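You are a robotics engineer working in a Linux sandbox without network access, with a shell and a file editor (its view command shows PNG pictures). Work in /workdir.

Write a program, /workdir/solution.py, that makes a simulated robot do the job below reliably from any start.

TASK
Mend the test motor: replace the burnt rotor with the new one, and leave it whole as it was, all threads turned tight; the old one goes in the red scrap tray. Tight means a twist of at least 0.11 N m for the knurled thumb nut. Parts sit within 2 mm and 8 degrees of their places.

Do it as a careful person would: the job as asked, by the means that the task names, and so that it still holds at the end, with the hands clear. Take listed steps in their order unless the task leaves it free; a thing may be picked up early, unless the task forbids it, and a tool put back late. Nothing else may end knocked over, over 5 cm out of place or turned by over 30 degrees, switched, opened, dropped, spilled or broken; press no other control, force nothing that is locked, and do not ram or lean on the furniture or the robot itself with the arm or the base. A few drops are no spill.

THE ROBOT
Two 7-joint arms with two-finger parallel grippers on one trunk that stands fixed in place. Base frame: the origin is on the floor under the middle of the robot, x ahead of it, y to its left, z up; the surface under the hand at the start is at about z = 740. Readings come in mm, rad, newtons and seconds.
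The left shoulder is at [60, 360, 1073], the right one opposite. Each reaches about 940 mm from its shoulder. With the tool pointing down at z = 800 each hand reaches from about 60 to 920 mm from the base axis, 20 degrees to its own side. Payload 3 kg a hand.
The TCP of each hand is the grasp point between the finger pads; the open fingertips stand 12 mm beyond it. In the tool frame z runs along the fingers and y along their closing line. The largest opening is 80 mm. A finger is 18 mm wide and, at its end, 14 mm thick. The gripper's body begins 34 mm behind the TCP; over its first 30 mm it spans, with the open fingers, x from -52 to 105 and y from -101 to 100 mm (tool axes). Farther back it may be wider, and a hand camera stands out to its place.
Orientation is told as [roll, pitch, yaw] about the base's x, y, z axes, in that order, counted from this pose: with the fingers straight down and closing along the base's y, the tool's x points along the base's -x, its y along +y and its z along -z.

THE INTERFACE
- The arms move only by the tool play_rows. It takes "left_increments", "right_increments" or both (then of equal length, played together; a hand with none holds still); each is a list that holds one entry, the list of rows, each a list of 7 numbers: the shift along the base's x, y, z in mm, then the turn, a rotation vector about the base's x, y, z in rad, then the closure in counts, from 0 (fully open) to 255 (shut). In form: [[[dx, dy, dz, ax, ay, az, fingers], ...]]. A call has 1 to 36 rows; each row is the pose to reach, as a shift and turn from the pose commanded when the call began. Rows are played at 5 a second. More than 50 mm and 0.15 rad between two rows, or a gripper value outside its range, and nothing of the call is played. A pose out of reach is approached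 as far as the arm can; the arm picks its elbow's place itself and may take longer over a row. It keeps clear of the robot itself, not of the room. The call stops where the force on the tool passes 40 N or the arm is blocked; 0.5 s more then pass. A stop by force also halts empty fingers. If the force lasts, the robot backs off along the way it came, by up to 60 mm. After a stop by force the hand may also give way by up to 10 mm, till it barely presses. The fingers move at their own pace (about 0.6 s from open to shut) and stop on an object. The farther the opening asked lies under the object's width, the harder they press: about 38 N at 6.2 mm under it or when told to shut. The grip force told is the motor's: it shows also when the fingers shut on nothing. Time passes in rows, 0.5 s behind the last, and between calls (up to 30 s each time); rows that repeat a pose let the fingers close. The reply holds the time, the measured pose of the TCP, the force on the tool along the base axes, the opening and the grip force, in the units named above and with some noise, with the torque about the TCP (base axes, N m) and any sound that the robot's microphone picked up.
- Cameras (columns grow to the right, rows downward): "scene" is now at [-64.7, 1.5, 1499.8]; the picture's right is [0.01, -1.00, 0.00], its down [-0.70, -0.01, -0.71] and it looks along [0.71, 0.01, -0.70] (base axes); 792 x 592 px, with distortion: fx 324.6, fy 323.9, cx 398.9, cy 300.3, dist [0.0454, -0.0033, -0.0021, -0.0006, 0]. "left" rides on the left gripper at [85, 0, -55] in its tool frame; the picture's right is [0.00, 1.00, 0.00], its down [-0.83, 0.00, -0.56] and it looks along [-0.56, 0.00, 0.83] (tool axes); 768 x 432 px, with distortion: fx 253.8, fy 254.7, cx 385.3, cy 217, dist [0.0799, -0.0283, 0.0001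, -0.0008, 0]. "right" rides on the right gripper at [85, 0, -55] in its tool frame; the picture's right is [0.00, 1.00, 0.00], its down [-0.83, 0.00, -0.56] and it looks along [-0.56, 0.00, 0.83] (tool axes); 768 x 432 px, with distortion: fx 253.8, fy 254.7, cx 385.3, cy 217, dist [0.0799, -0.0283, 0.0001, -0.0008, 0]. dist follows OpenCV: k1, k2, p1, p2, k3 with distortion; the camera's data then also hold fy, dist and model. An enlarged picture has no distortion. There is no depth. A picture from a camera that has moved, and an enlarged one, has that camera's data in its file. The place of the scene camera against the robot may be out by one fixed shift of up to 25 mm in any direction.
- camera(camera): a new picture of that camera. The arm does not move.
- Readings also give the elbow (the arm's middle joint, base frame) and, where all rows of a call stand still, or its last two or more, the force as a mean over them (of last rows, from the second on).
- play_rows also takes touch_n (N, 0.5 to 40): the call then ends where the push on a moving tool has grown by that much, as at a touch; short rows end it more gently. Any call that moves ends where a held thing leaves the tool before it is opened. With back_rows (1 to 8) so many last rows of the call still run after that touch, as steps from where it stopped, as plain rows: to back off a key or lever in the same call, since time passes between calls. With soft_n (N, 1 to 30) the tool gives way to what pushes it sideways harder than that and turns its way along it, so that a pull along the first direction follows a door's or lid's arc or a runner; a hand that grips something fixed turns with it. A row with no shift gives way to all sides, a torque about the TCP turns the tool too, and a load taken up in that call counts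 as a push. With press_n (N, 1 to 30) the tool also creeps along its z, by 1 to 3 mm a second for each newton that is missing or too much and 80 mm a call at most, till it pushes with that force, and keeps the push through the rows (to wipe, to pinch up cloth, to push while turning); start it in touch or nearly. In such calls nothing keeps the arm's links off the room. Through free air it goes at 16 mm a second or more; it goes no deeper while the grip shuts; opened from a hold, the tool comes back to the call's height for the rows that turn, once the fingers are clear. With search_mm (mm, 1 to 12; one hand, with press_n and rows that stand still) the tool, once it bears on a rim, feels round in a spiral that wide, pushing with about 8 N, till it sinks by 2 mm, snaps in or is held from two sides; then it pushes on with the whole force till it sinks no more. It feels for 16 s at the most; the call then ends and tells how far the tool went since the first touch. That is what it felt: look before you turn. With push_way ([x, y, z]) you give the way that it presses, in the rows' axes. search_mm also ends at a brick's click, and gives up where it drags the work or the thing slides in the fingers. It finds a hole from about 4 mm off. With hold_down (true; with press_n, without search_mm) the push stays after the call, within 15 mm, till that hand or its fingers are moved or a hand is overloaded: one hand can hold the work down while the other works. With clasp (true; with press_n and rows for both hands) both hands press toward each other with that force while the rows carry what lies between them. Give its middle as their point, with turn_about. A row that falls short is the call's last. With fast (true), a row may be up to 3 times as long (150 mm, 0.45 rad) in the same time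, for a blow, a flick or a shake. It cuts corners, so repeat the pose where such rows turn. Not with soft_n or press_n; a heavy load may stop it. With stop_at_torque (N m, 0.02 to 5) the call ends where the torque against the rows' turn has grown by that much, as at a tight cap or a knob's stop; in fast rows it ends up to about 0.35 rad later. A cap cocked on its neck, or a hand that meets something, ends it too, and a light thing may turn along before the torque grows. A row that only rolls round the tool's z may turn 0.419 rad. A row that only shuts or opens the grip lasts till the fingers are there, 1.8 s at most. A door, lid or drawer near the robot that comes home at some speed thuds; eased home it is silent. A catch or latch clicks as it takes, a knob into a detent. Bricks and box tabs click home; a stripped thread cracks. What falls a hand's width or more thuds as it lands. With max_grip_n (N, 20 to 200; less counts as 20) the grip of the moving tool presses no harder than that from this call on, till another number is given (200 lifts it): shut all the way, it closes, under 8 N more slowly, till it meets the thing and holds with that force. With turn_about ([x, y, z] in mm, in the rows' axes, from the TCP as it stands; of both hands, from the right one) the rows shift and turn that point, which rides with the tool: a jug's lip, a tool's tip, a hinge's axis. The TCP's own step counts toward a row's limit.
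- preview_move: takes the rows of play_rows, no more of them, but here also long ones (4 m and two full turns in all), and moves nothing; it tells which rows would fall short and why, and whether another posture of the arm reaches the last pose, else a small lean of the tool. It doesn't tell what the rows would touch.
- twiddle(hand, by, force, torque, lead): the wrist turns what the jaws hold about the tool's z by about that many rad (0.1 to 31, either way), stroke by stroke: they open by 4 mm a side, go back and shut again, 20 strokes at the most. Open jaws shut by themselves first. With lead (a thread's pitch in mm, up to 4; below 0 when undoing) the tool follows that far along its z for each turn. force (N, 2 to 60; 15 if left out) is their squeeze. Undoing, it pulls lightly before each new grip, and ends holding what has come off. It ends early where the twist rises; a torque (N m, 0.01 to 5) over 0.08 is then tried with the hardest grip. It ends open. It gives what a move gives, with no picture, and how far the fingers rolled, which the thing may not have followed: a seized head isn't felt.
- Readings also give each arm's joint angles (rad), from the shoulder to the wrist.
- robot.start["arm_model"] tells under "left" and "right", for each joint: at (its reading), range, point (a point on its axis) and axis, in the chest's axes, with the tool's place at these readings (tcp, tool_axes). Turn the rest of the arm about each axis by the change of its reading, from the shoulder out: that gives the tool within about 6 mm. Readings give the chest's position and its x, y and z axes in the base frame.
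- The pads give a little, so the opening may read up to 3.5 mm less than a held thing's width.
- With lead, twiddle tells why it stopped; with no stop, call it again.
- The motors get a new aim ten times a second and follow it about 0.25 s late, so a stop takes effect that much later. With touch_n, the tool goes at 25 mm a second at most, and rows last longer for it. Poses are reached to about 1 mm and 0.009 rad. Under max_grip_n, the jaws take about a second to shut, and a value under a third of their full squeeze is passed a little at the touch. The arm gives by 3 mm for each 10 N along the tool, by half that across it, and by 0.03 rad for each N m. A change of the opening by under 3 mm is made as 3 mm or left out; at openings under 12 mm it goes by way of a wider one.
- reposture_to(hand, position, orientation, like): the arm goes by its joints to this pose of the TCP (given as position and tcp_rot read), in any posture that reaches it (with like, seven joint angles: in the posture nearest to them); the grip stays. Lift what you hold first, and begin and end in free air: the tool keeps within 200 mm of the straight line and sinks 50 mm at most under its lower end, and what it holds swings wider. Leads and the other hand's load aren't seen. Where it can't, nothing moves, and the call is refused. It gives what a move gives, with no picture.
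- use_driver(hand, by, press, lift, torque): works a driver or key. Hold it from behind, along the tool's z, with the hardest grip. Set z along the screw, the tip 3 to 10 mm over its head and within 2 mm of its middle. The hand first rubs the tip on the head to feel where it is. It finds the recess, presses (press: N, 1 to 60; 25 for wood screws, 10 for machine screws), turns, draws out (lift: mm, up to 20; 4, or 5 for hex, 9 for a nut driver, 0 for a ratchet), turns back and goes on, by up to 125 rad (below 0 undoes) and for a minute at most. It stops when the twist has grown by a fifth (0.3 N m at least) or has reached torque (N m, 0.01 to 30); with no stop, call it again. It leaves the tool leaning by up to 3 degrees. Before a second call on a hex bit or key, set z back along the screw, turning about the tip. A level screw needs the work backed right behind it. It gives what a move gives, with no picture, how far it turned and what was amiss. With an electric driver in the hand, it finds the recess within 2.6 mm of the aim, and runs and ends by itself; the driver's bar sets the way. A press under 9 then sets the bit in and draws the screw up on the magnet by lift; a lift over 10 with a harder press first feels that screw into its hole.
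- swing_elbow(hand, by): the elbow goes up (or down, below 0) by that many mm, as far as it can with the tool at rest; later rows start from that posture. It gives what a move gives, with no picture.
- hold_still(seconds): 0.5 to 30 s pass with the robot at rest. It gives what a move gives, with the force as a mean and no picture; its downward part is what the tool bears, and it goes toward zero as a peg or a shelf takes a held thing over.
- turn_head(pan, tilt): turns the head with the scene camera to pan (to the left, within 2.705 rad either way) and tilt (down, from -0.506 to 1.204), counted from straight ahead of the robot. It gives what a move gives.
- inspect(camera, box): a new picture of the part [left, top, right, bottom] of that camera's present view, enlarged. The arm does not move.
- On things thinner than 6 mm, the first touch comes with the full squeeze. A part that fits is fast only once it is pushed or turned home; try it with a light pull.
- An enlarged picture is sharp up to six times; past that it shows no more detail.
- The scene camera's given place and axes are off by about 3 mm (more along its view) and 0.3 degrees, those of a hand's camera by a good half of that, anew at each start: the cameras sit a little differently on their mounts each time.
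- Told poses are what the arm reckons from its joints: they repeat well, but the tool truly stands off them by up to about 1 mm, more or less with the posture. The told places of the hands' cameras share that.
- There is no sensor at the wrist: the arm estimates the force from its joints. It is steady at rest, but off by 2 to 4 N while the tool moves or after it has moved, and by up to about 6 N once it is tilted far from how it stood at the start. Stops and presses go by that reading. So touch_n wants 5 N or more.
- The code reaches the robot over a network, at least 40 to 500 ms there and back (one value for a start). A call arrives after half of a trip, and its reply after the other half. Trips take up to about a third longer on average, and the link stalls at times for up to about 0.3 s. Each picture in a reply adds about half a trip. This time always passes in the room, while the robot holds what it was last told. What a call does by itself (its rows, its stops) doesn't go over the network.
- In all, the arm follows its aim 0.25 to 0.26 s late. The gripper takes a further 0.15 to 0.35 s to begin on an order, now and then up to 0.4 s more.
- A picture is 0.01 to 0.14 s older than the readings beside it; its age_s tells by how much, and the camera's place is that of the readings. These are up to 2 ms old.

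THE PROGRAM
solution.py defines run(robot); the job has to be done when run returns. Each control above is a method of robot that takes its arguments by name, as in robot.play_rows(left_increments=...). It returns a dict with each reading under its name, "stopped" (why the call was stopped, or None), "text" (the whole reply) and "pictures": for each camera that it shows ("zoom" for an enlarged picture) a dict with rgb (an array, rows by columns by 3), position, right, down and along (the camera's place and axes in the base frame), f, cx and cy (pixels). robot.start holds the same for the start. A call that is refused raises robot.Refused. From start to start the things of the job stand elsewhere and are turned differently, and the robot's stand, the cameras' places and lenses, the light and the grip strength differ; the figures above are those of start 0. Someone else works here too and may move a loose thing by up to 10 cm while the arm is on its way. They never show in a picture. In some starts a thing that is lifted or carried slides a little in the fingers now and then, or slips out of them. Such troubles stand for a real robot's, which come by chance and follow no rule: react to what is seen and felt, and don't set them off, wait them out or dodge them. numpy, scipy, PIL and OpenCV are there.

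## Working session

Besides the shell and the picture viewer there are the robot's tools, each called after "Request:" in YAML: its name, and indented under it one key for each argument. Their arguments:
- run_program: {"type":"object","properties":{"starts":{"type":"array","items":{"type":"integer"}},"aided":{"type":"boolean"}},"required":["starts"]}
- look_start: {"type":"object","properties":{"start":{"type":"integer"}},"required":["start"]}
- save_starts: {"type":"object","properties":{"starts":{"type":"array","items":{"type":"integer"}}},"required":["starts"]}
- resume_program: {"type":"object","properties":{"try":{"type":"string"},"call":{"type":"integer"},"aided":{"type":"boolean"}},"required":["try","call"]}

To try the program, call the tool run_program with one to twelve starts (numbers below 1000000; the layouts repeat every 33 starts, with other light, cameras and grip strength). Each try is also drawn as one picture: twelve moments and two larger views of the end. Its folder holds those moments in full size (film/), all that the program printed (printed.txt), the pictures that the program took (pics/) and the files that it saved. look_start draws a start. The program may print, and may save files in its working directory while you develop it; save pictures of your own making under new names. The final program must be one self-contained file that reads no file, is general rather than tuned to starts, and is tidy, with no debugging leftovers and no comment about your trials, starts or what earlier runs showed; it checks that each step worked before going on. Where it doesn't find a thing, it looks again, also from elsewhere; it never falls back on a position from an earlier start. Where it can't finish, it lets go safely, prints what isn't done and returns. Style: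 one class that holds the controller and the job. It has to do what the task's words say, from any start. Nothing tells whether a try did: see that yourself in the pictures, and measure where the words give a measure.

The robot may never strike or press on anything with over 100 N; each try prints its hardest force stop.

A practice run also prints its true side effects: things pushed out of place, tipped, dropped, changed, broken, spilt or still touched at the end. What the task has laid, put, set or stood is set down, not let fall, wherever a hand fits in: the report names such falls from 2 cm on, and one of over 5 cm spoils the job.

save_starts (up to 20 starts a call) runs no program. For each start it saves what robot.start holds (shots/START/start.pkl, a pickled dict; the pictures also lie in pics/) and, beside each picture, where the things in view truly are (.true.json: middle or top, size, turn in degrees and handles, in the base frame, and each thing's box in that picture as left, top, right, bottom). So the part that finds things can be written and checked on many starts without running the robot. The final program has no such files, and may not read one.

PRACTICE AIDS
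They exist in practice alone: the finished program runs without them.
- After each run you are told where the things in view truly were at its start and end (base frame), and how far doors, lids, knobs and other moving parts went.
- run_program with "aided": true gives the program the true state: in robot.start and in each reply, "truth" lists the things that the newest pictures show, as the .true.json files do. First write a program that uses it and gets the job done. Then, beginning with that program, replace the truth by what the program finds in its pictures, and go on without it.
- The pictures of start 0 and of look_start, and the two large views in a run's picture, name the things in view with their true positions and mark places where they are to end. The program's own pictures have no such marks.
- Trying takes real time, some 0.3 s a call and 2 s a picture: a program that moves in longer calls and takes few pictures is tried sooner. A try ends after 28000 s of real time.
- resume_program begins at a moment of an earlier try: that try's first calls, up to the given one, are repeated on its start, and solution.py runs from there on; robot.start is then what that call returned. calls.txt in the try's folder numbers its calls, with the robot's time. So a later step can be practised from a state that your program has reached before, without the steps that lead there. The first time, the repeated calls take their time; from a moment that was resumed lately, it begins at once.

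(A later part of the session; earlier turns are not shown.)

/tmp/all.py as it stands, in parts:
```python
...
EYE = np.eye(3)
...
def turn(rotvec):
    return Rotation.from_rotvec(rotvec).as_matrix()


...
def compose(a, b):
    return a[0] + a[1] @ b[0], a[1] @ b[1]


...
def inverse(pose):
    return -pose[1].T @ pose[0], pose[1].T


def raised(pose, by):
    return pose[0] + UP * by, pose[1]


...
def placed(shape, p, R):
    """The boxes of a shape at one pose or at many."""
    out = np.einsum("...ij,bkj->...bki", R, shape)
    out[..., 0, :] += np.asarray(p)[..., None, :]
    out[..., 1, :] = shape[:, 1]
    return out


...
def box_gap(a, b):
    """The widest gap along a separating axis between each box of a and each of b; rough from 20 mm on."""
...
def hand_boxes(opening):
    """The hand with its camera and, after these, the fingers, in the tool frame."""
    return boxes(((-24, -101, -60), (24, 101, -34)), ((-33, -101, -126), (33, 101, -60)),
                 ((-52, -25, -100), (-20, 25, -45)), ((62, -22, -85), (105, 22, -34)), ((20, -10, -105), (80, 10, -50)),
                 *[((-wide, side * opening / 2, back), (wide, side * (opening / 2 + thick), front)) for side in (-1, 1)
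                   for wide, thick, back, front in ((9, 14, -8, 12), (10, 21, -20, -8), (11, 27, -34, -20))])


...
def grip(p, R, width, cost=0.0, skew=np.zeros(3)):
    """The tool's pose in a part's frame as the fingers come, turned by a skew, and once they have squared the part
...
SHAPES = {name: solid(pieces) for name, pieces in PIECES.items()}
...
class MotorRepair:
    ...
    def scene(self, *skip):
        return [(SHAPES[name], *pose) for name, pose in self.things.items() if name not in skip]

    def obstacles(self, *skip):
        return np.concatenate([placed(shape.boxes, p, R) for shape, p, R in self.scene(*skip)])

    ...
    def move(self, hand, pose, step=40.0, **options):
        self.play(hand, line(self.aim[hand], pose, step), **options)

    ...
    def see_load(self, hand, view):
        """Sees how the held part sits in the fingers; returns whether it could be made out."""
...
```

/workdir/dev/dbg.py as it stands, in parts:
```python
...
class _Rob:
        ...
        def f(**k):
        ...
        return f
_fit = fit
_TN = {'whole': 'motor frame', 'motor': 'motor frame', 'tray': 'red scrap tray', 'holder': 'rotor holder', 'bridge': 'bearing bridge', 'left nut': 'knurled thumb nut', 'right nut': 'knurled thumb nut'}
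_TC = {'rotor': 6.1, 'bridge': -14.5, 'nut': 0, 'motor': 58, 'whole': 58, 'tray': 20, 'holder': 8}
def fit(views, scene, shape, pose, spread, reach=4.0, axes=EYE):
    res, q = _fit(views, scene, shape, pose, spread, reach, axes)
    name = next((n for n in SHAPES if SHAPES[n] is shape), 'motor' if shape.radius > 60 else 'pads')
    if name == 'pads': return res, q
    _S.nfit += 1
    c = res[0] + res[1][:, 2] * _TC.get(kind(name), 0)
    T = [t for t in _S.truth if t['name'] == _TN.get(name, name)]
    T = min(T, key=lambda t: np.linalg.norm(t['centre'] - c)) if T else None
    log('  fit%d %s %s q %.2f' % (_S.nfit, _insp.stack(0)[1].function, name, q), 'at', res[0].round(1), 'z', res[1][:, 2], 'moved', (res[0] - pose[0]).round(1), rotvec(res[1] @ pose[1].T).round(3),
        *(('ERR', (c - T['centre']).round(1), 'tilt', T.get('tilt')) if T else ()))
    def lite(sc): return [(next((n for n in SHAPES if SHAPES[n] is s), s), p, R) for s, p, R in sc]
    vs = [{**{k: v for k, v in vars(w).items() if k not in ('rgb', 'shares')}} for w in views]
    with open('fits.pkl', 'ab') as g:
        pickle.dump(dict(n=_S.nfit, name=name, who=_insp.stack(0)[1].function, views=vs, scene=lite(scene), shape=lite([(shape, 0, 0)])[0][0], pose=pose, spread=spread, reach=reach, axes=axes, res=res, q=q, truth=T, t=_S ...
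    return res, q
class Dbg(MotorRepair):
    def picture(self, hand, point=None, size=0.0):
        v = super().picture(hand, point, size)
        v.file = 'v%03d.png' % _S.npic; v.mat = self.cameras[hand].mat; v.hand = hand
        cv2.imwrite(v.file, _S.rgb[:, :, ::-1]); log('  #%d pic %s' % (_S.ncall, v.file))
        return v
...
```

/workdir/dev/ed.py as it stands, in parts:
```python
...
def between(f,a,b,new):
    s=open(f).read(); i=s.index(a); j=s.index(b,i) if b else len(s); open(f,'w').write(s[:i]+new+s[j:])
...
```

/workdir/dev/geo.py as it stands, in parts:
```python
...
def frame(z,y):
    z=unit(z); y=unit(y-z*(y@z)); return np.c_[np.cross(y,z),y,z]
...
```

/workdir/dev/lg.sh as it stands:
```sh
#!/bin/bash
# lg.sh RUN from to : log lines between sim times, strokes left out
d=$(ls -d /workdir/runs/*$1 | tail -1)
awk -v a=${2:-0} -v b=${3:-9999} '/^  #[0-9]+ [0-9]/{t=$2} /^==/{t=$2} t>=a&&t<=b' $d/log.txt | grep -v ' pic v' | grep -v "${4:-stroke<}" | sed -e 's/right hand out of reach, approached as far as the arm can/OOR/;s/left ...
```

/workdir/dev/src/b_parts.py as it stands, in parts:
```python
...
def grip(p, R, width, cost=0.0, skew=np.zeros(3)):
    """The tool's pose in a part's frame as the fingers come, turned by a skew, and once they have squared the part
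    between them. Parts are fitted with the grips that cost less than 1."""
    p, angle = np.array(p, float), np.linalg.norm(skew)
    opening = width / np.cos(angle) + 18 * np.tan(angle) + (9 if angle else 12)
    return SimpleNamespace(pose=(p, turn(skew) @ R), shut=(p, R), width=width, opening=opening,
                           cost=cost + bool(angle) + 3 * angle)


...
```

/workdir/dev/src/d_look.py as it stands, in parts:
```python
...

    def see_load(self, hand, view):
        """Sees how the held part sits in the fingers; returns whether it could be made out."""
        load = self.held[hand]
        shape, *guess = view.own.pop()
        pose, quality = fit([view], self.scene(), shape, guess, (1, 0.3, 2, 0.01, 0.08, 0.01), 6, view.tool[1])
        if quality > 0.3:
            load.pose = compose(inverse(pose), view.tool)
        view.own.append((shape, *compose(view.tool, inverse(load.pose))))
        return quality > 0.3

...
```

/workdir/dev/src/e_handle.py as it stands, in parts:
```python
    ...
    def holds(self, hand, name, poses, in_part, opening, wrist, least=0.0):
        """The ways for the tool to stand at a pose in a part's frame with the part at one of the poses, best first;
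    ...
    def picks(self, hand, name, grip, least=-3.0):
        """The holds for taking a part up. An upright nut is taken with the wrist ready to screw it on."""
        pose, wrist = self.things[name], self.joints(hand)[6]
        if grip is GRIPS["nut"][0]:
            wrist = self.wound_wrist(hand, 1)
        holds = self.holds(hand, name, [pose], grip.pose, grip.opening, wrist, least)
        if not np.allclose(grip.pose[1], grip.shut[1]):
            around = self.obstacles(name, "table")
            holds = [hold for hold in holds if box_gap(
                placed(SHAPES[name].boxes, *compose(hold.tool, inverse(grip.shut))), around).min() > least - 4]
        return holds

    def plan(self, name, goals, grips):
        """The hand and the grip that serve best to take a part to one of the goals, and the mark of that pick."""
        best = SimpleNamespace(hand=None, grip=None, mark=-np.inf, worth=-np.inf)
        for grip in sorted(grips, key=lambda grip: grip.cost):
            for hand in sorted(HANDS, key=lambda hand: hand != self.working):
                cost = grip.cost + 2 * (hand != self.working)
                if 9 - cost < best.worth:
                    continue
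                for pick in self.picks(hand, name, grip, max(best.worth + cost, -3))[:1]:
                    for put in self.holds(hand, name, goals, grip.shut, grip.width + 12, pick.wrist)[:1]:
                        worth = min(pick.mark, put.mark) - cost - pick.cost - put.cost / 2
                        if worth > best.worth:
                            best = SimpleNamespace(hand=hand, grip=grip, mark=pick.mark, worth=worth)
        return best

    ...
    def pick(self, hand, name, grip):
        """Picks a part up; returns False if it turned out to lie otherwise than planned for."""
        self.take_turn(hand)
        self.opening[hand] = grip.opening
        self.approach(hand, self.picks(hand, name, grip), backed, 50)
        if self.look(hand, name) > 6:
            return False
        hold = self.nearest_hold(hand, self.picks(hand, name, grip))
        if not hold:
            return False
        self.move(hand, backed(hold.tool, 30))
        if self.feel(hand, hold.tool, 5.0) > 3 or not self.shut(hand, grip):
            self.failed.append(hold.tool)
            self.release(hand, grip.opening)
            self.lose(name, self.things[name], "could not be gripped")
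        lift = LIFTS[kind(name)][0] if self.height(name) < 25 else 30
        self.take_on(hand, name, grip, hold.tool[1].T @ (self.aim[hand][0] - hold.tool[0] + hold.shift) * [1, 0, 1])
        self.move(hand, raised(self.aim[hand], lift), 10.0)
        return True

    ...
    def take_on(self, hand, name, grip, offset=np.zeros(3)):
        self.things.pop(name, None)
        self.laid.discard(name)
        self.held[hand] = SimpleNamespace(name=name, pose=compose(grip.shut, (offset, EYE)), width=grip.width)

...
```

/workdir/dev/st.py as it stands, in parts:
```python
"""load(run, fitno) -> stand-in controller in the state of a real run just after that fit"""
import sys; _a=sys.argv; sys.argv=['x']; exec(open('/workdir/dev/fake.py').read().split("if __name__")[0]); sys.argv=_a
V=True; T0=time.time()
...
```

View /tmp/a.png

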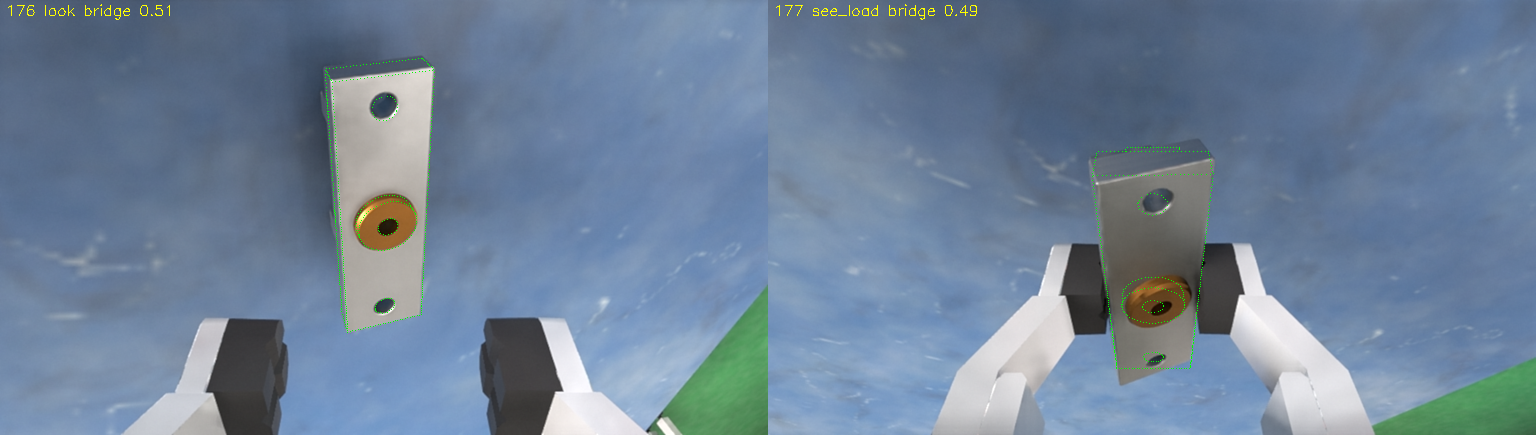

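```bash
cd /workdir/dev; cat > /tmp/e.py <<'E'
import sys; sys.path.insert(0,'/workdir/dev'); from ed import *
sub(P,'''    return SimpleNamespace(pose=(p, turn(skew) @ R), shut=(p, R), width=width, opening=opening,
''','''    return SimpleNamespace(pose=(p, turn(skew) @ R), shut=(p, R), skewed=bool(angle), width=width, opening=opening,
''')
between(E,'''        holds = self.holds(hand, name, [pose], grip.pose, grip.opening, wrist, least)''','    def plan(self','''        around = self.obstacles(name, "table")

        def can_shut(tool):
            part = placed(SHAPES[name].boxes, *compose(tool, inverse(grip.shut)))
            return (box_gap(placed(hand_boxes(grip.width), *tool), around).min() > min(least, 0) - 1
                    and (not grip.skewed or box_gap(part, around).min() > least - 4))

        return [hold for hold in self.holds(hand, name, [pose], grip.pose, grip.opening, wrist, least) if can_shut(hold.tool)]

''')
between(D,'    def see_load','','''    def see_load(self, hand, view, *others):
        """Sees how the held part sits in the fingers: about as thought, or as in one of the other poses of the tool
        in its frame. Returns whether it could be made out."""
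        load, shape = self.held[hand], view.own.pop()[0]
        pose, quality = max((fit([view], self.scene(), shape, compose(view.tool, inverse(guess)),
                                 (1, 0.3, 2, 0.01, 0.08, 0.01), 6, view.tool[1]) for guess in (load.pose, *others)),
                            key=lambda trial: trial[1])
        if quality > 0.3:
            load.pose = compose(inverse(pose), view.tool)
        view.own.append((shape, *compose(view.tool, inverse(load.pose))))
        return quality > 0.3

    def look_at_load(self, hand, *others):
        load = self.held[hand]
        middle = compose(self.aim[hand], inverse(load.pose))[0]
        return self.see_load(hand, self.picture(hand, middle, 2 * SHAPES[load.name].radius + 30), *others)
''')
sub(E,'''        self.take_on(hand, name, grip, hold.tool[1].T @ (self.aim[hand][0] - hold.tool[0] + hold.shift) * [1, 0, 1])
        self.move(hand, raised(self.aim[hand], lift), 10.0)
''','''        offset = hold.tool[1].T @ (self.aim[hand][0] - hold.tool[0] + hold.shift) * [1, 0, 1]
        self.take_on(hand, name, grip, offset)
        self.move(hand, raised(self.aim[hand], lift), 10.0)
        if grip.skewed:
            self.look_at_load(hand, compose(grip.pose, (offset, EYE)))
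''')
sub('/workdir/dev/dbg.py',"_insp.stack(0)[1].function, name, q)","_who(), name, q)")
sub('/workdir/dev/dbg.py',"who=_insp.stack(0)[1].function","who=_who()")
sub('/workdir/dev/dbg.py',"_fit = fit\n","_fit = fit\ndef _who(): return next(f.function for f in _insp.stack(0)[2:] if f.function[0] != '<')\n")
E
python3 /tmp/e.py; sed -n '/def picks/,/def plan/p' src/e_handle.py; grep -c 'pick .* cost' /workdir/runs/035*/log.txt | sed 's/.*start//;s/.log.txt//' | tr '\n' ' '; W=200 ./lg.sh 035_start127 0 9999 | grep 'enter\|press<inst\|feel<inst' | cut -c1-150;  W=200 ./lg.sh 035_start131 0 9999 | grep 'feel<enter\|press<inst\|feel<inst' | cut -c1-150
```

```text
    def picks(self, hand, name, grip, least=-3.0):
        """The holds for taking a part up. An upright nut is taken with the wrist ready to screw it on."""
        pose, wrist = self.things[name], self.joints(hand)[6]
        if grip is GRIPS["nut"][0]:
            wrist = self.wound_wrist(hand, 1)
        around = self.obstacles(name, "table")

        def can_shut(tool):
            part = placed(SHAPES[name].boxes, *compose(tool, inverse(grip.shut)))
            return (box_gap(placed(hand_boxes(grip.width), *tool), around).min() > min(least, 0) - 1
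                    and (not grip.skewed or box_gap(part, around).min() > least - 4))

        return [hold for hold in self.holds(hand, name, [pose], grip.pose, grip.opening, wrist, least) if can_shut(hold.tool)]

    def plan(self, name, goals, grips):
114:7 116:10 121:7 122:9 124:6 125:7 126:7 127:8 128:8 129:7 130:7 131:8  #148 325.2 line_up<enter r 1 [719.8,-76.7,951.6] [-0.001,-0.789,1.565] F [-0.3,-1.1,-0.9] w 12.9 38.1 0.759 -1.658 
 #150 327.2 line_up<enter r 5 [720.2,-73.9,898.0] [0.002,-0.771,1.565] F [0.9,-1.1,-0.3] w 12.9 38.0 0.724 -1.688 
 #152 328.5 line_up<enter r 1 [720.1,-74.7,898.5] [0.002,-0.77,1.566] F [0.3,-0.6,-2.0] w 12.9 38.3 0.724 -1.689 
 #153 330.9 feel<enter r 9 [720.5,-75.1,872.4] [0.002,-0.778,1.566] F [-2.6,-0.2,-1.0] w 12.9 38.1 0.719 -1.719 
 #154 333.6 feel<enter r 11 [721.0,-75.8,869.2] [0.0,-0.778,1.567] F [-0.1,-1.0,-0.3] w 12.9 37.7 0.717 -1.723 ["stopped in row 10 (right hand): the f
 #155 334.4 enter<install r 1 [719.8,-75.1,876.4] [0.002,-0.778,1.567] F [-1.1,-0.7,-3.1] w 12.9 37.8 0.723 -1.716 
 #156 336.4 line_up<enter r 7 [720.7,-75.4,951.2] [0.002,-0.778,1.567] F [0.1,-1.3,-2.2] w 12.9 38.5 0.757 -1.642 
 #158 338.3 line_up<enter r 5 [720.2,-74.8,898.0] [0.014,-0.765,1.559] F [-0.4,-1.3,-2.2] w 12.9 38.3 0.726 -1.672 
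 #160 339.6 line_up<enter r 1 [720.3,-75.0,898.4] [0.014,-0.763,1.559] F [-0.5,-0.6,-1.5] w 12.9 38.4 0.723 -1.669 
 #161 342.0 feel<enter r 9 [719.6,-76.0,873.0] [0.005,-0.756,1.564] F [0.4,-0.9,-1.8] w 12.9 38.1 0.71 -1.693 
 #162 344.8 feel<enter r 11 [719.8,-76.2,863.1] [0.005,-0.756,1.566] F [-0.1,0.4,-1.1] w 12.9 38.3 0.707 -1.702 
 #163 347.0 feel<install r 8 [720.0,-76.2,839.9] [0.005,-0.756,1.564] F [-1.2,-0.1,-0.9] w 12.9 38.4 0.696 -1.721 
 #175 365.4 line_up<enter r 1 [720.3,-70.2,886.9] [0.004,0.004,1.569] F [1.3,-1.1,-3.9] w 23.8 37.7 -0.3 -1.288 
 #177 367.1 line_up<enter r 3 [720.0,-69.8,862.1] [0.004,0.012,1.569] F [-0.3,-1.0,-0.7] w 23.8 38.2 -0.29 -1.283 
 #179 368.5 line_up<enter r 1 [720.3,-69.6,862.2] [0.004,0.012,1.569] F [-0.7,0.5,-1.2] w 23.8 37.8 -0.29 -1.283 
 #180 369.5 feel<enter r 2 [720.3,-69.4,858.4] [0.004,0.012,1.569] F [0.3,0.2,-0.6] w 23.8 37.9 -0.288 -1.283 
 #181 372.3 feel<enter r 11 [720.7,-69.4,847.8] [0.004,0.012,1.569] F [-0.3,0.5,-0.7] w 23.8 37.8 -0.283 -1.283 
 #182 374.9 press<install r 10 [721.1,-69.0,841.6] [-0.001,0.012,1.574] F [-0.6,-0.6,7.9] w 23.8 37.9 -0.278 -1.286 
 #191 485.6 feel<enter l 9 [770.1,-17.1,871.0] [-0.003,-0.777,-1.438] F [-1.0,-0.6,-0.6] w 12.9 39.5 0.431 -1.6 
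 #192 488.2 feel<enter l 10 [770.1,-16.6,867.9] [0.0,-0.782,-1.442] F [-0.5,0.0,1.5] w 12.9 39.3 0.438 -1.611 ["stopped in row 10 (left hand): the for
 #199 496.6 feel<enter l 9 [769.5,-15.7,870.9] [-0.01,-0.777,-1.434] F [-2.1,-1.8,-2.0] w 12.9 38.9 0.447 -1.593 
 #200 499.2 feel<enter l 10 [769.4,-15.7,860.5] [-0.01,-0.777,-1.434] F [-0.1,0.0,0.0] w 12.9 39.0 0.449 -1.602 
 #201 501.4 feel<install l 8 [769.2,-15.2,837.7] [-0.009,-0.775,-1.434] F [-0.7,-1.2,0.1] w 12.9 39.3 0.452 -1.623 
 #219 528.4 feel<enter r 2 [770.0,-22.2,856.3] [-0.002,0.009,1.572] F [-0.4,1.0,0.5] w 23.7 38.8 0.08 -1.094 
 #220 531.2 feel<enter r 11 [770.2,-22.5,846.2] [-0.002,0.009,1.572] F [-0.7,2.3,0.0] w 23.7 39.1 0.08 -1.094 
 #221 533.8 press<install r 10 [771.2,-21.9,840.3] [-0.002,0.004,1.574] F [-3.0,-0.2,7.2] w 23.7 38.6 0.084 -1.098 
```

```bash
cd /workdir/dev; ls; ls src bak; wc -l src/*.py; cat mk.sh
```

```text
an1.py
badmap.py
bak
cat.py
dbg.py
dbg_old.py
dropmap.py
e1.py
e10.py
e11.py
e12.py
e2.py
e3.py
e4.py
e5.py
e6.py
e7.py
e8.py
e9.py
ed.py
fake.py
geo.py
ins.py
kin0.py
kin1.py
land.py
lg.sh
lu.py
lu2.py
lu3.py
lu4.py
lu5.py
lu6.py
lu7.py
merr.py
mf.py
mf2.py
mf3.py
mf4.py
mk.sh
mkbad.py
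mkres.py
off.py
old
qd.py
rep.py
slips.py
sp.py
src
st.py
stt.py
stt2.py
sv.py
sw1.py
sy.py
t1.py
t10.py
t11.py
t12.py
t13.py
t14.py
t15.py
t2.py
t3.py
t4.py
t5.py
t6.py
t7.py
t8.py
t9.py
trk.py
tw.py
viz.py
xlib.py
bak:
src1
src_019
src_026
src_028
src_030
src_031
src_033b
src_035

src:
a_head.py
b_parts.py
b_sight.py
c_motion.py
d_look.py
e_handle.py
  161 src/a_head.py
  190 src/b_parts.py
  236 src/b_sight.py
  279 src/c_motion.py
  219 src/d_look.py
  583 src/e_handle.py
 1668 total
#!/bin/bash
cd /workdir/dev; cat src/*.py dbg.py "$@" > /workdir/solution.py
```

```bash
cd /workdir/dev; cat src/a_head.py src/b_parts.py
```

```text
"""Mend the test motor: change its burnt rotor for the new one and close it up again.

Lengths are in mm and angles in rad, in the robot's base frame. A pose is a pair (p, R).
Things are found by fitting their shapes to the pictures of the hand cameras. A step that goes
wrong raises RuntimeError; it is taken up again once all that was lost has been found.
"""
from types import SimpleNamespace

import cv2
import numpy as np
from scipy.spatial.transform import Rotation

HANDS = ("left", "right")
SIDE = {"left": 1, "right": -1}
TABLE = 740.0
UP = np.array([0.0, 0.0, 1.0])
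EYE = np.eye(3)
DOWN = np.diag([-1.0, 1.0, -1.0])
FLIP = np.diag([-1.0, -1.0, 1.0])
AHEAD = np.array([750.0, 0.0, TABLE])
REST_POSE = {hand: (np.array([600.0, 440.0 * SIDE[hand], 1080.0]), DOWN) for hand in HANDS}
SURVEY_POSE = {hand: (np.array([585.0, 170.0 * SIDE[hand], 1080.0]), DOWN) for hand in HANDS}


# ---- Geometry

def unit(v):
    v = np.asarray(v, float)
    return v / np.linalg.norm(v, axis=-1, keepdims=True)


def turn(rotvec):
    return Rotation.from_rotvec(rotvec).as_matrix()


def rotvec(R):
    return Rotation.from_matrix(R).as_rotvec()


def wrap(angle):
    return (angle + np.pi) % (2 * np.pi) - np.pi


def level(angle):
    return np.stack([np.cos(angle), np.sin(angle), np.zeros_like(angle)], -1)


def swing(a, b):
    """The rotation vector that takes one direction to another by the shortest way."""
    axis = np.cross(a, b)
    size = np.linalg.norm(axis)
    return axis * np.arctan2(size, a @ b) / max(size, 1e-9)


def upright(yaw):
    """The tool pointing down."""
    return turn(UP * yaw) @ DOWN


def slanted(azimuth, tilt):
    """The tool coming in from the side of the azimuth, with its camera on that side."""
    return turn(UP * azimuth) @ turn([0, tilt, 0]) @ FLIP @ DOWN


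def compose(a, b):
    return a[0] + a[1] @ b[0], a[1] @ b[1]


def stacked(poses):
    """Many poses as one pair of arrays."""
    return tuple(map(np.array, zip(*poses)))


def inverse(pose):
    return -pose[1].T @ pose[0], pose[1].T


def raised(pose, by):
    return pose[0] + UP * by, pose[1]


def backed(pose, by):
    return pose[0] - pose[1][..., 2] * by, pose[1]


def apart(a, b):
    """The distance between two poses and the angle between their z axes."""
    return np.linalg.norm(a[0] - b[0]), np.linalg.norm(swing(a[1][:, 2], b[1][:, 2]))


def line(start, end, step=40.0):
    """Poses from start to end, one row apart."""
    shift, spin = end[0] - start[0], rotvec(end[1] @ start[1].T)
    count = int(max(np.linalg.norm(shift) / step, np.linalg.norm(spin) / 0.14)) + 1
    return [(start[0] + shift * f, turn(spin * f) @ start[1]) for f in np.arange(1, count + 1) / count]


def boxes(*corners):
    """Boxes from pairs of opposite corners; the rows of one are middle, half sizes and three axes."""
    low, high = np.array(corners, float).transpose(1, 0, 2)
    return np.array([[(a + b) / 2, np.abs(b - a) / 2, *EYE] for a, b in zip(low, high)])


def placed(shape, p, R):
    """The boxes of a shape at one pose or at many."""
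    out = np.einsum("...ij,bkj->...bki", R, shape)
    out[..., 0, :] += np.asarray(p)[..., None, :]
    out[..., 1, :] = shape[:, 1]
    return out


def heights(b):
    """The lowest and the highest z of each box."""
    half = (np.abs(b[..., 2:, 2]) * b[..., 1, :]).sum(-1)
    return b[..., 0, 2] - half, b[..., 0, 2] + half


def box_gap(a, b):
    """The widest gap along a separating axis between each box of a and each of b; rough from 20 mm on."""
    axes = b[:, 2:].reshape(-1, 3).T
    reach = (np.abs(a[..., 2:, :] @ axes) * a[..., 1, :, None]).sum(-2) + b[:, 1].ravel()
    gaps = np.abs(a[..., 0, :] @ axes - (b[:, 2:] @ b[:, 0, :, None]).ravel()) - reach
    gaps = gaps.reshape(*a.shape[:-2], len(b), 3).max(-1)
    close = np.nonzero(gaps < 20)
    a, b = a[close[:-1]], b[close[-1]]
    axes = np.concatenate([a[:, 2:], np.cross(a[:, 2:, None], b[:, None, 2:]).reshape(-1, 9, 3)], 1)
    size = np.linalg.norm(axes, axis=-1)
    reach = sum(np.abs(axes @ box[:, 2:].swapaxes(1, 2)) @ box[:, 1, :, None] for box in (a, b))
    gap = (np.abs(axes @ (b[:, 0] - a[:, 0])[..., None]) - reach)[..., 0]
    gaps[close] = np.maximum(gaps[close], np.where(size > 1e-3, gap / np.maximum(size, 1e-3), -np.inf).max(-1))
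    return gaps


def point_gap(p, b):
    """The signed distance from each point to each box."""
    along = p @ b[:, 2:].reshape(-1, 3).T - (b[:, 2:] @ b[:, 0, :, None]).ravel()
    d = np.abs(along).reshape(*p.shape[:-1], len(b), 3) - b[:, 1]
    return np.linalg.norm(np.maximum(d, 0), axis=-1) + np.minimum(d.max(-1), 0)


# ---- The robot's shape

def hand_boxes(opening):
    """The hand with its camera and, after these, the fingers, in the tool frame."""
    return boxes(((-24, -101, -60), (24, 101, -34)), ((-33, -101, -126), (33, 101, -60)),
                 ((-52, -25, -100), (-20, 25, -45)), ((62, -22, -85), (105, 22, -34)), ((20, -10, -105), (80, 10, -50)),
                 *[((-wide, side * opening / 2, back), (wide, side * (opening / 2 + thick), front)) for side in (-1, 1)
                   for wide, thick, back, front in ((9, 14, -8, 12), (10, 21, -20, -8), (11, 27, -34, -20))])


def headroom_lacking(opening, p, R, floor=TABLE):
    """How much higher each pose of the tool has to be for the hand to clear the table and the fingers a floor."""
    low = heights(placed(hand_boxes(opening), p, R))[0]
    return np.maximum(np.maximum(TABLE + 4 - low[:, :5].min(1), np.maximum(floor, TABLE) + 1.5 - low[:, 5:].min(1)), 0)


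# Balls round the right arm: the joint each follows, its place from the wrist with all joints at zero, its radius.
LINKS = np.array([(3, 82, 0, -384, 72), (3, 40, 0, -330, 62), (4, 0, 0, -265, 57), (4, 0, 10, -210, 56),
                  (4, 0, 45, -160, 48), (4, 0, 70, -120, 42), (4, 0, 85, -80, 40), (4, 0, 85, -40, 45),
                  (4, 0, 80, 0, 52), (5, 0, 10, 0, 56), (5, -44, 0, -10, 55), (5, -88, 0, -45, 48),
                  (5, -88, 0, 20, 48), (6, -88, 0, 70, 47), (6, -148, 0, 85, 30), (6, -28, 0, 85, 30)])


# ---- The things

MAT, RED, COPPER, BRASS, PALE, DARK, STEEL, PRINT, ANY = range(9)


def block(colour, low, high, R=EYE):
    """A convex piece is a colour, a lower and an upper ring of corners, and the box round them."""
    ring = [(low[0], low[1]), (high[0], low[1]), (high[0], high[1]), (low[0], high[1])]
    rings = np.array([[(*corner, z) for corner in ring] for z in (low[2], high[2])], float)
    return moved([(colour, rings, boxes((low, high))[0])], (0, 0, 0), R)


def disc(colour, low, high, radius, upper_radius=None, at=(0, 0)):
    ring = level(np.arange(20) * np.pi / 10)
    rings = np.array([ring * r * 1.008 + (*at, z) for z, r in ((low, radius), (high, upper_radius or radius))])
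    return [(colour, rings, boxes((rings.min((0, 1)), rings.max((0, 1))))[0])]


def moved(pieces, p, R=EYE):
    return [(colour, rings @ R.T + p, placed(box[None], p, R)[0]) for colour, rings, box in pieces]


def paired(pieces):
    return pieces + moved(pieces, (0, 0, 0), FLIP)


def solid(pieces):
    """The faces, edges and boxes of a thing that is made of convex pieces."""
    normals, corners, ends, sides, sharp, first = [], [], [], [], [], []
    for _, (low, high), _ in pieces:
        n, start = len(low), len(normals)
        first.append(start)
        floor = unit(np.cross(low[2] - low[0], low[1] - low[0]))
        normals += [*unit(np.cross(np.roll(low, -1, 0) - low, high - low)), floor, -floor]
        corners += [*low, low[0], high[0]]
        for i in range(n):
            ends += [(low[i - 1], low[i]), (high[i - 1], high[i]), (low[i], high[i])]
            sides += [(start + (i - 1) % n, start + other) for other in (n, n + 1, i)]
            sharp += [True, True, n == 4]
    return SimpleNamespace(normals=np.array(normals), offsets=np.multiply(normals, corners).sum(1), first=first,
                           ends=np.array(ends), sides=np.array(sides), sharp=np.array(sharp),
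                           colours=np.array([piece[0] for piece in pieces]),
                           boxes=np.array([piece[2] for piece in pieces]),
                           radius=np.linalg.norm(ends, axis=-1).max())


def rotor(winding):
    return (disc(STEEL, -42, 54.3, 2.3) + disc(PALE, -31.2, -25, 5) + disc(winding, -25, -22.5, 5, 11)
            + disc(winding, -22.5, -16.3, 11, 13.3) + disc(STEEL, -16.3, 16.3, 14)
            + disc(winding, 16.3, 23.3, 13.3, 11.2) + disc(winding, 23.3, 26.2, 11.2, 5) + disc(winding, 26.2, 39.5, 7))


def foot(shape, R):
    """How high a shape's origin stands when it rests on a flat top with these axes."""
    return -(shape.ends @ R[2]).min()


def grip(p, R, width, cost=0.0, skew=np.zeros(3)):
    """The tool's pose in a part's frame as the fingers come, turned by a skew, and once they have squared the part
    between them. Parts are fitted with the grips that cost less than 1."""
    p, angle = np.array(p, float), np.linalg.norm(skew)
    opening = width / np.cos(angle) + 18 * np.tan(angle) + (9 if angle else 12)
    return SimpleNamespace(pose=(p, turn(skew) @ R), shut=(p, R), skewed=bool(angle), width=width, opening=opening,
                           cost=cost + bool(angle) + 3 * angle)


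def pinch(point, back, azimuth, tilt, roll, width, cost, skew=np.zeros(3)):
    """A grip that comes at a point from the side of the azimuth, with the TCP so far short of it."""
    R = slanted(azimuth, tilt) @ turn(UP * roll)
    return grip(point - R[:, 2] * back, R, width, cost, skew)


def skews(axes, *angles):
    return [np.zeros(3)] + [EYE[axis] * angle * way for axis in axes for angle in angles for way in (1, -1)]


def usable(name, grips):
    """Those of the grips in which the part is in the way of neither hand nor fingers, the cheapest first."""
    def gap(grip):
        return box_gap(placed(hand_boxes(grip.width + 4), *grip.shut), SHAPES[name].boxes).min()

    return sorted((grip for grip in grips if gap(grip) > 0.2), key=lambda grip: grip.cost)


# Each thing's frame has z up as it stands in use. The studs lie along the motor's y.
STUD, PITCH, THREAD = 33.0, 0.8, 4.9
TIGHT = 0.11
STROKE = 5.2
# The height of the TCP over a tight nut's middle at which turning fingers pass over the bearing and the shaft.
TURNING = 12.0
LEAD = PITCH * STROKE / (2 * np.pi)
# The angle by which a nut turns from the start of its thread to its seat.
TURNS = 2 * np.pi * THREAD / PITCH
NUTS = ("left nut", "right nut")
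BIG_THINGS = ("leaflet", "tray", "holder")
SEATS = {"burnt rotor": (0, 0, 52.3), "new rotor": (0, 0, 52.3), "bridge": (0, 0, 102),
         "left nut": (0, STUD, 108.5), "right nut": (0, -STUD, 108.5)}
LYING = turn([0, -np.pi / 2, 0])
PIECES = {
    "table": block(MAT, (0, -560, -40), (1090, 560, 0)) + block(ANY, (0, -1500, -40), (1800, 1500, -0.1)),
    "leaflet": (block(PRINT, (-3, -210, 0), (0, 210, 306), turn([0, -0.518, 0]))
                + block(PRINT, (-193, -210, 0), (-151, 210, 255))),
    "tray": (block(RED, (-65, -80, 0), (65, 80, 3))
             + paired(block(RED, (60, -80, 0), (65, 80, 40)) + block(RED, (-65, 75, 0), (65, 80, 40))
                      + block(RED, (60, -86, 35), (71, 86, 40)) + block(RED, (-71, 75, 35), (71, 86, 40)))),
    "holder": block(PALE, (-30, -35, 0), (30, 35, 16)) + disc(DARK, 15, 16.1, 3),
    "frame": (block(PALE, (-47.5, -61, 0), (47.5, 61, 8))
              + paired(block(BRASS, (16, -48, 8), (22, 48, 16)) + block(BRASS, (-22, 42, 8), (22, 48, 16)))
              + block(PALE, (-14, -41, 8), (14, 41, 16)) + block(STEEL, (-10, -28, 16), (10, 28, 32))
              + paired(disc(STEEL, 16, 99, 2.4, at=(0, STUD)) + disc(PALE, 99, 105.8, 2.5, at=(0, STUD))
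                       + disc(PALE, 105.8, 107, 2.5, 1.4, (0, STUD)))),
    "stator": (disc(DARK, 32, 70, 24.8) + disc(DARK, 69, 70.1, 16)
               + paired(moved(disc(COPPER, -10.5, 10.5, 3.3), (20.5, 0, 75.5), turn([np.pi / 2, 0, 0])))),
    "bridge": (block(PALE, (-12, -41, -8), (12, 41, 0)) + disc(COPPER, 0, 3, 8) + disc(STEEL, 2, 3.1, 2.7)
               + paired(block(STEEL, (-8, 17, -32), (8, 25, -8)) + disc(STEEL, -8.1, 0.1, 3.1, at=(0, STUD)))),
    "burnt rotor": rotor(DARK),
    "new rotor": rotor(COPPER),
    **{nut: disc(BRASS, -3.5, 6.5, 9) + disc(BRASS, -6.5, -3.5, 5.5) + disc(ANY, -6.55, 6.55, 2.8)
       for nut in NUTS},
}
PIECES["motor"] = PIECES["frame"] + PIECES["stator"]
PIECES["whole"] = PIECES["motor"] + [piece for name in ("bridge", *NUTS) for piece in moved(PIECES[name], SEATS[name])]
SHAPES = {name: solid(pieces) for name, pieces in PIECES.items()}
# The colour by which each thing is picked out.
KEYS = {"leaflet": PRINT, "tray": RED, "whole": BRASS, "holder": PALE, "bridge": PALE,
        "burnt rotor": DARK, "new rotor": COPPER, **{nut: BRASS for nut in NUTS}}
# Heights over the seat at which each kind of part is clear of the motor, and is about to enter it.
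LIFTS = {"nut": (25, 12), "rotor": (115, 62), "bridge": (45, 20)}
# The height at which a part that misses its way in stands on a rim, and the shifts with which it is tried again.
RIMS = {"rotor": 33, "bridge": 13}
NUDGES = ((0, 0), (1.5, 0), (-1.5, 0), (0, 1.5), (0, -1.5))
# How much higher than meant each kind of part may be gripped.
RISES = {"nut": 9, "rotor": 9, "bridge": 7}
# Turns that leave each kind of part as it is.
SAME = {"nut": turn(np.outer(np.arange(24) * np.pi / 12, UP)), "rotor": turn(np.outer(np.arange(48) * np.pi / 24, UP)),
        "bridge": EYE[None]}
QUARTER, ROLLS = np.pi / 2, (0, np.pi)
GRIPS = {
    "nut": [grip((0, 0, 8.5), DOWN, 18)]
    + [pinch((0, 0, 1.5), 5, 0, tilt, roll, 18, 1) for tilt in np.arange(1, 19) * np.pi / 18 for roll in ROLLS]
    + [pinch((0, 0, 0), 5, 0, QUARTER, roll + QUARTER, 13, 3) for roll in ROLLS],
    "rotor": [grip((2, 0, 44), slanted(0, np.pi / 4), 14)] + usable("new rotor", [
        pinch((0, 0, z), 0, 0, QUARTER + tilt, roll, width, 1 + abs(z) / 15 + 2 * abs(tilt), skew)
        for z, width in ((0, 28), (10, 28), (-10, 28), (39, 14), (-42, 5), (50, 5)) for roll in ROLLS
        for skew in skews([0], 0.2, 0.4, 0.6) for tilt in (0, 0.25, -0.25, 0.5, -0.5, 0.8, -0.8)]),
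    "bridge": usable("bridge", [
        pinch((0, y, -4), 4, QUARTER, tilt, roll, 24, 3 * abs(np.sin(tilt / 2)) + abs(y) / 10, skew)
        for y in (0, 15, -15, 28, -28) for tilt in np.arange(-7, 9) * np.pi / 8 for roll in ROLLS
        for skew in skews([1], 0.3) + skews([2], 0.3, 0.6)[1:]])
    + [pinch((0, 0, -26), 8, side, tilt, roll, 50, 2, skew)
       for side in ROLLS for tilt in np.arange(1.1, 3.2, 0.17) for roll in ROLLS for skew in skews([0, 2], 0.3)]
    + [pinch((0, y, -2.5), 4, side + tilt, QUARTER, roll + QUARTER, width, 3, skew)
       for y, width in ((0, 11), (36, 8), (-36, 8)) for side in ROLLS for tilt in (0, 0.3, -0.3, 0.6, -0.6)
       for roll in ROLLS for skew in skews([0], 0.3, 0.6) + skews([1], 0.3)[1:]],
}
# The ways each kind of part lies on a flat top, each with a grip that takes it on towards the first of them.
RESTS = {"nut": [(EYE, GRIPS["nut"][0]), (LYING, pinch((0, 0, 1.5), 5, 0, 0.7, 0, 18, 1)),
                 (DOWN, pinch((0, 0, 1.5), 5, 0, 2.27, 0, 18, 1))],
         "rotor": [(LYING, GRIPS["rotor"][0])],
         "bridge": [(EYE, GRIPS["bridge"][0])]
         + [(turn([0, -1.43 * np.cos(side), 0]), pinch((0, 0, -26), 8, side, 1.1, np.pi, 50, 2)) for side in ROLLS]
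         + [(DOWN, pinch((0, 0, -26), 8, 0, 2.63, np.pi, 50, 2))]}
# How far each kind of part may lean when it is let go, and still falls into its rest.
LEANS = {"nut": (0, 0.35, -0.35), "rotor": (0, 0.3, 0.5), "bridge": (0, 0.2, -0.2)}
# The tool's orientations for sweeping with a fingertip.
SWEEPING = np.array([turn(UP * yaw) @ turn([sideways, forward, 0]) @ DOWN for sideways in (0, 0.15, -0.15, 0.35, -0.35)
                     for forward in (0, 0.15, -0.15, 0.3, -0.3, 0.5, -0.5, 0.75, -0.75, 1, -1)
                     for yaw in np.arange(24) * np.pi / 12])


def kind(name):
    return name.split()[-1]


def squared(name, pose):
    """A part's pose as seen, less what can't be seen well: a slight lean, and a round part's roll."""
    p, R = pose
    axis = UP * np.sign(R[2, 2]) if abs(R[2, 2]) > 0.99 else R[:, 2]
    if kind(name) == "bridge":
        return p, turn(swing(R[:, 2], axis)) @ R
    x = unit(UP - axis * axis[2] + [1e-6, 0, 0])
    return p, np.column_stack([x, np.cross(axis, x), axis])


def leaned(name, poses):
    """The poses in which a part may be let go to come to rest in one of the given ones."""
    return [(p + UP * (foot(SHAPES[name], R @ tip) - foot(SHAPES[name], R)), R @ tip)
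            for tip in turn(np.outer(LEANS[kind(name)], [0, 1, 0])) for p, R in poses]
```

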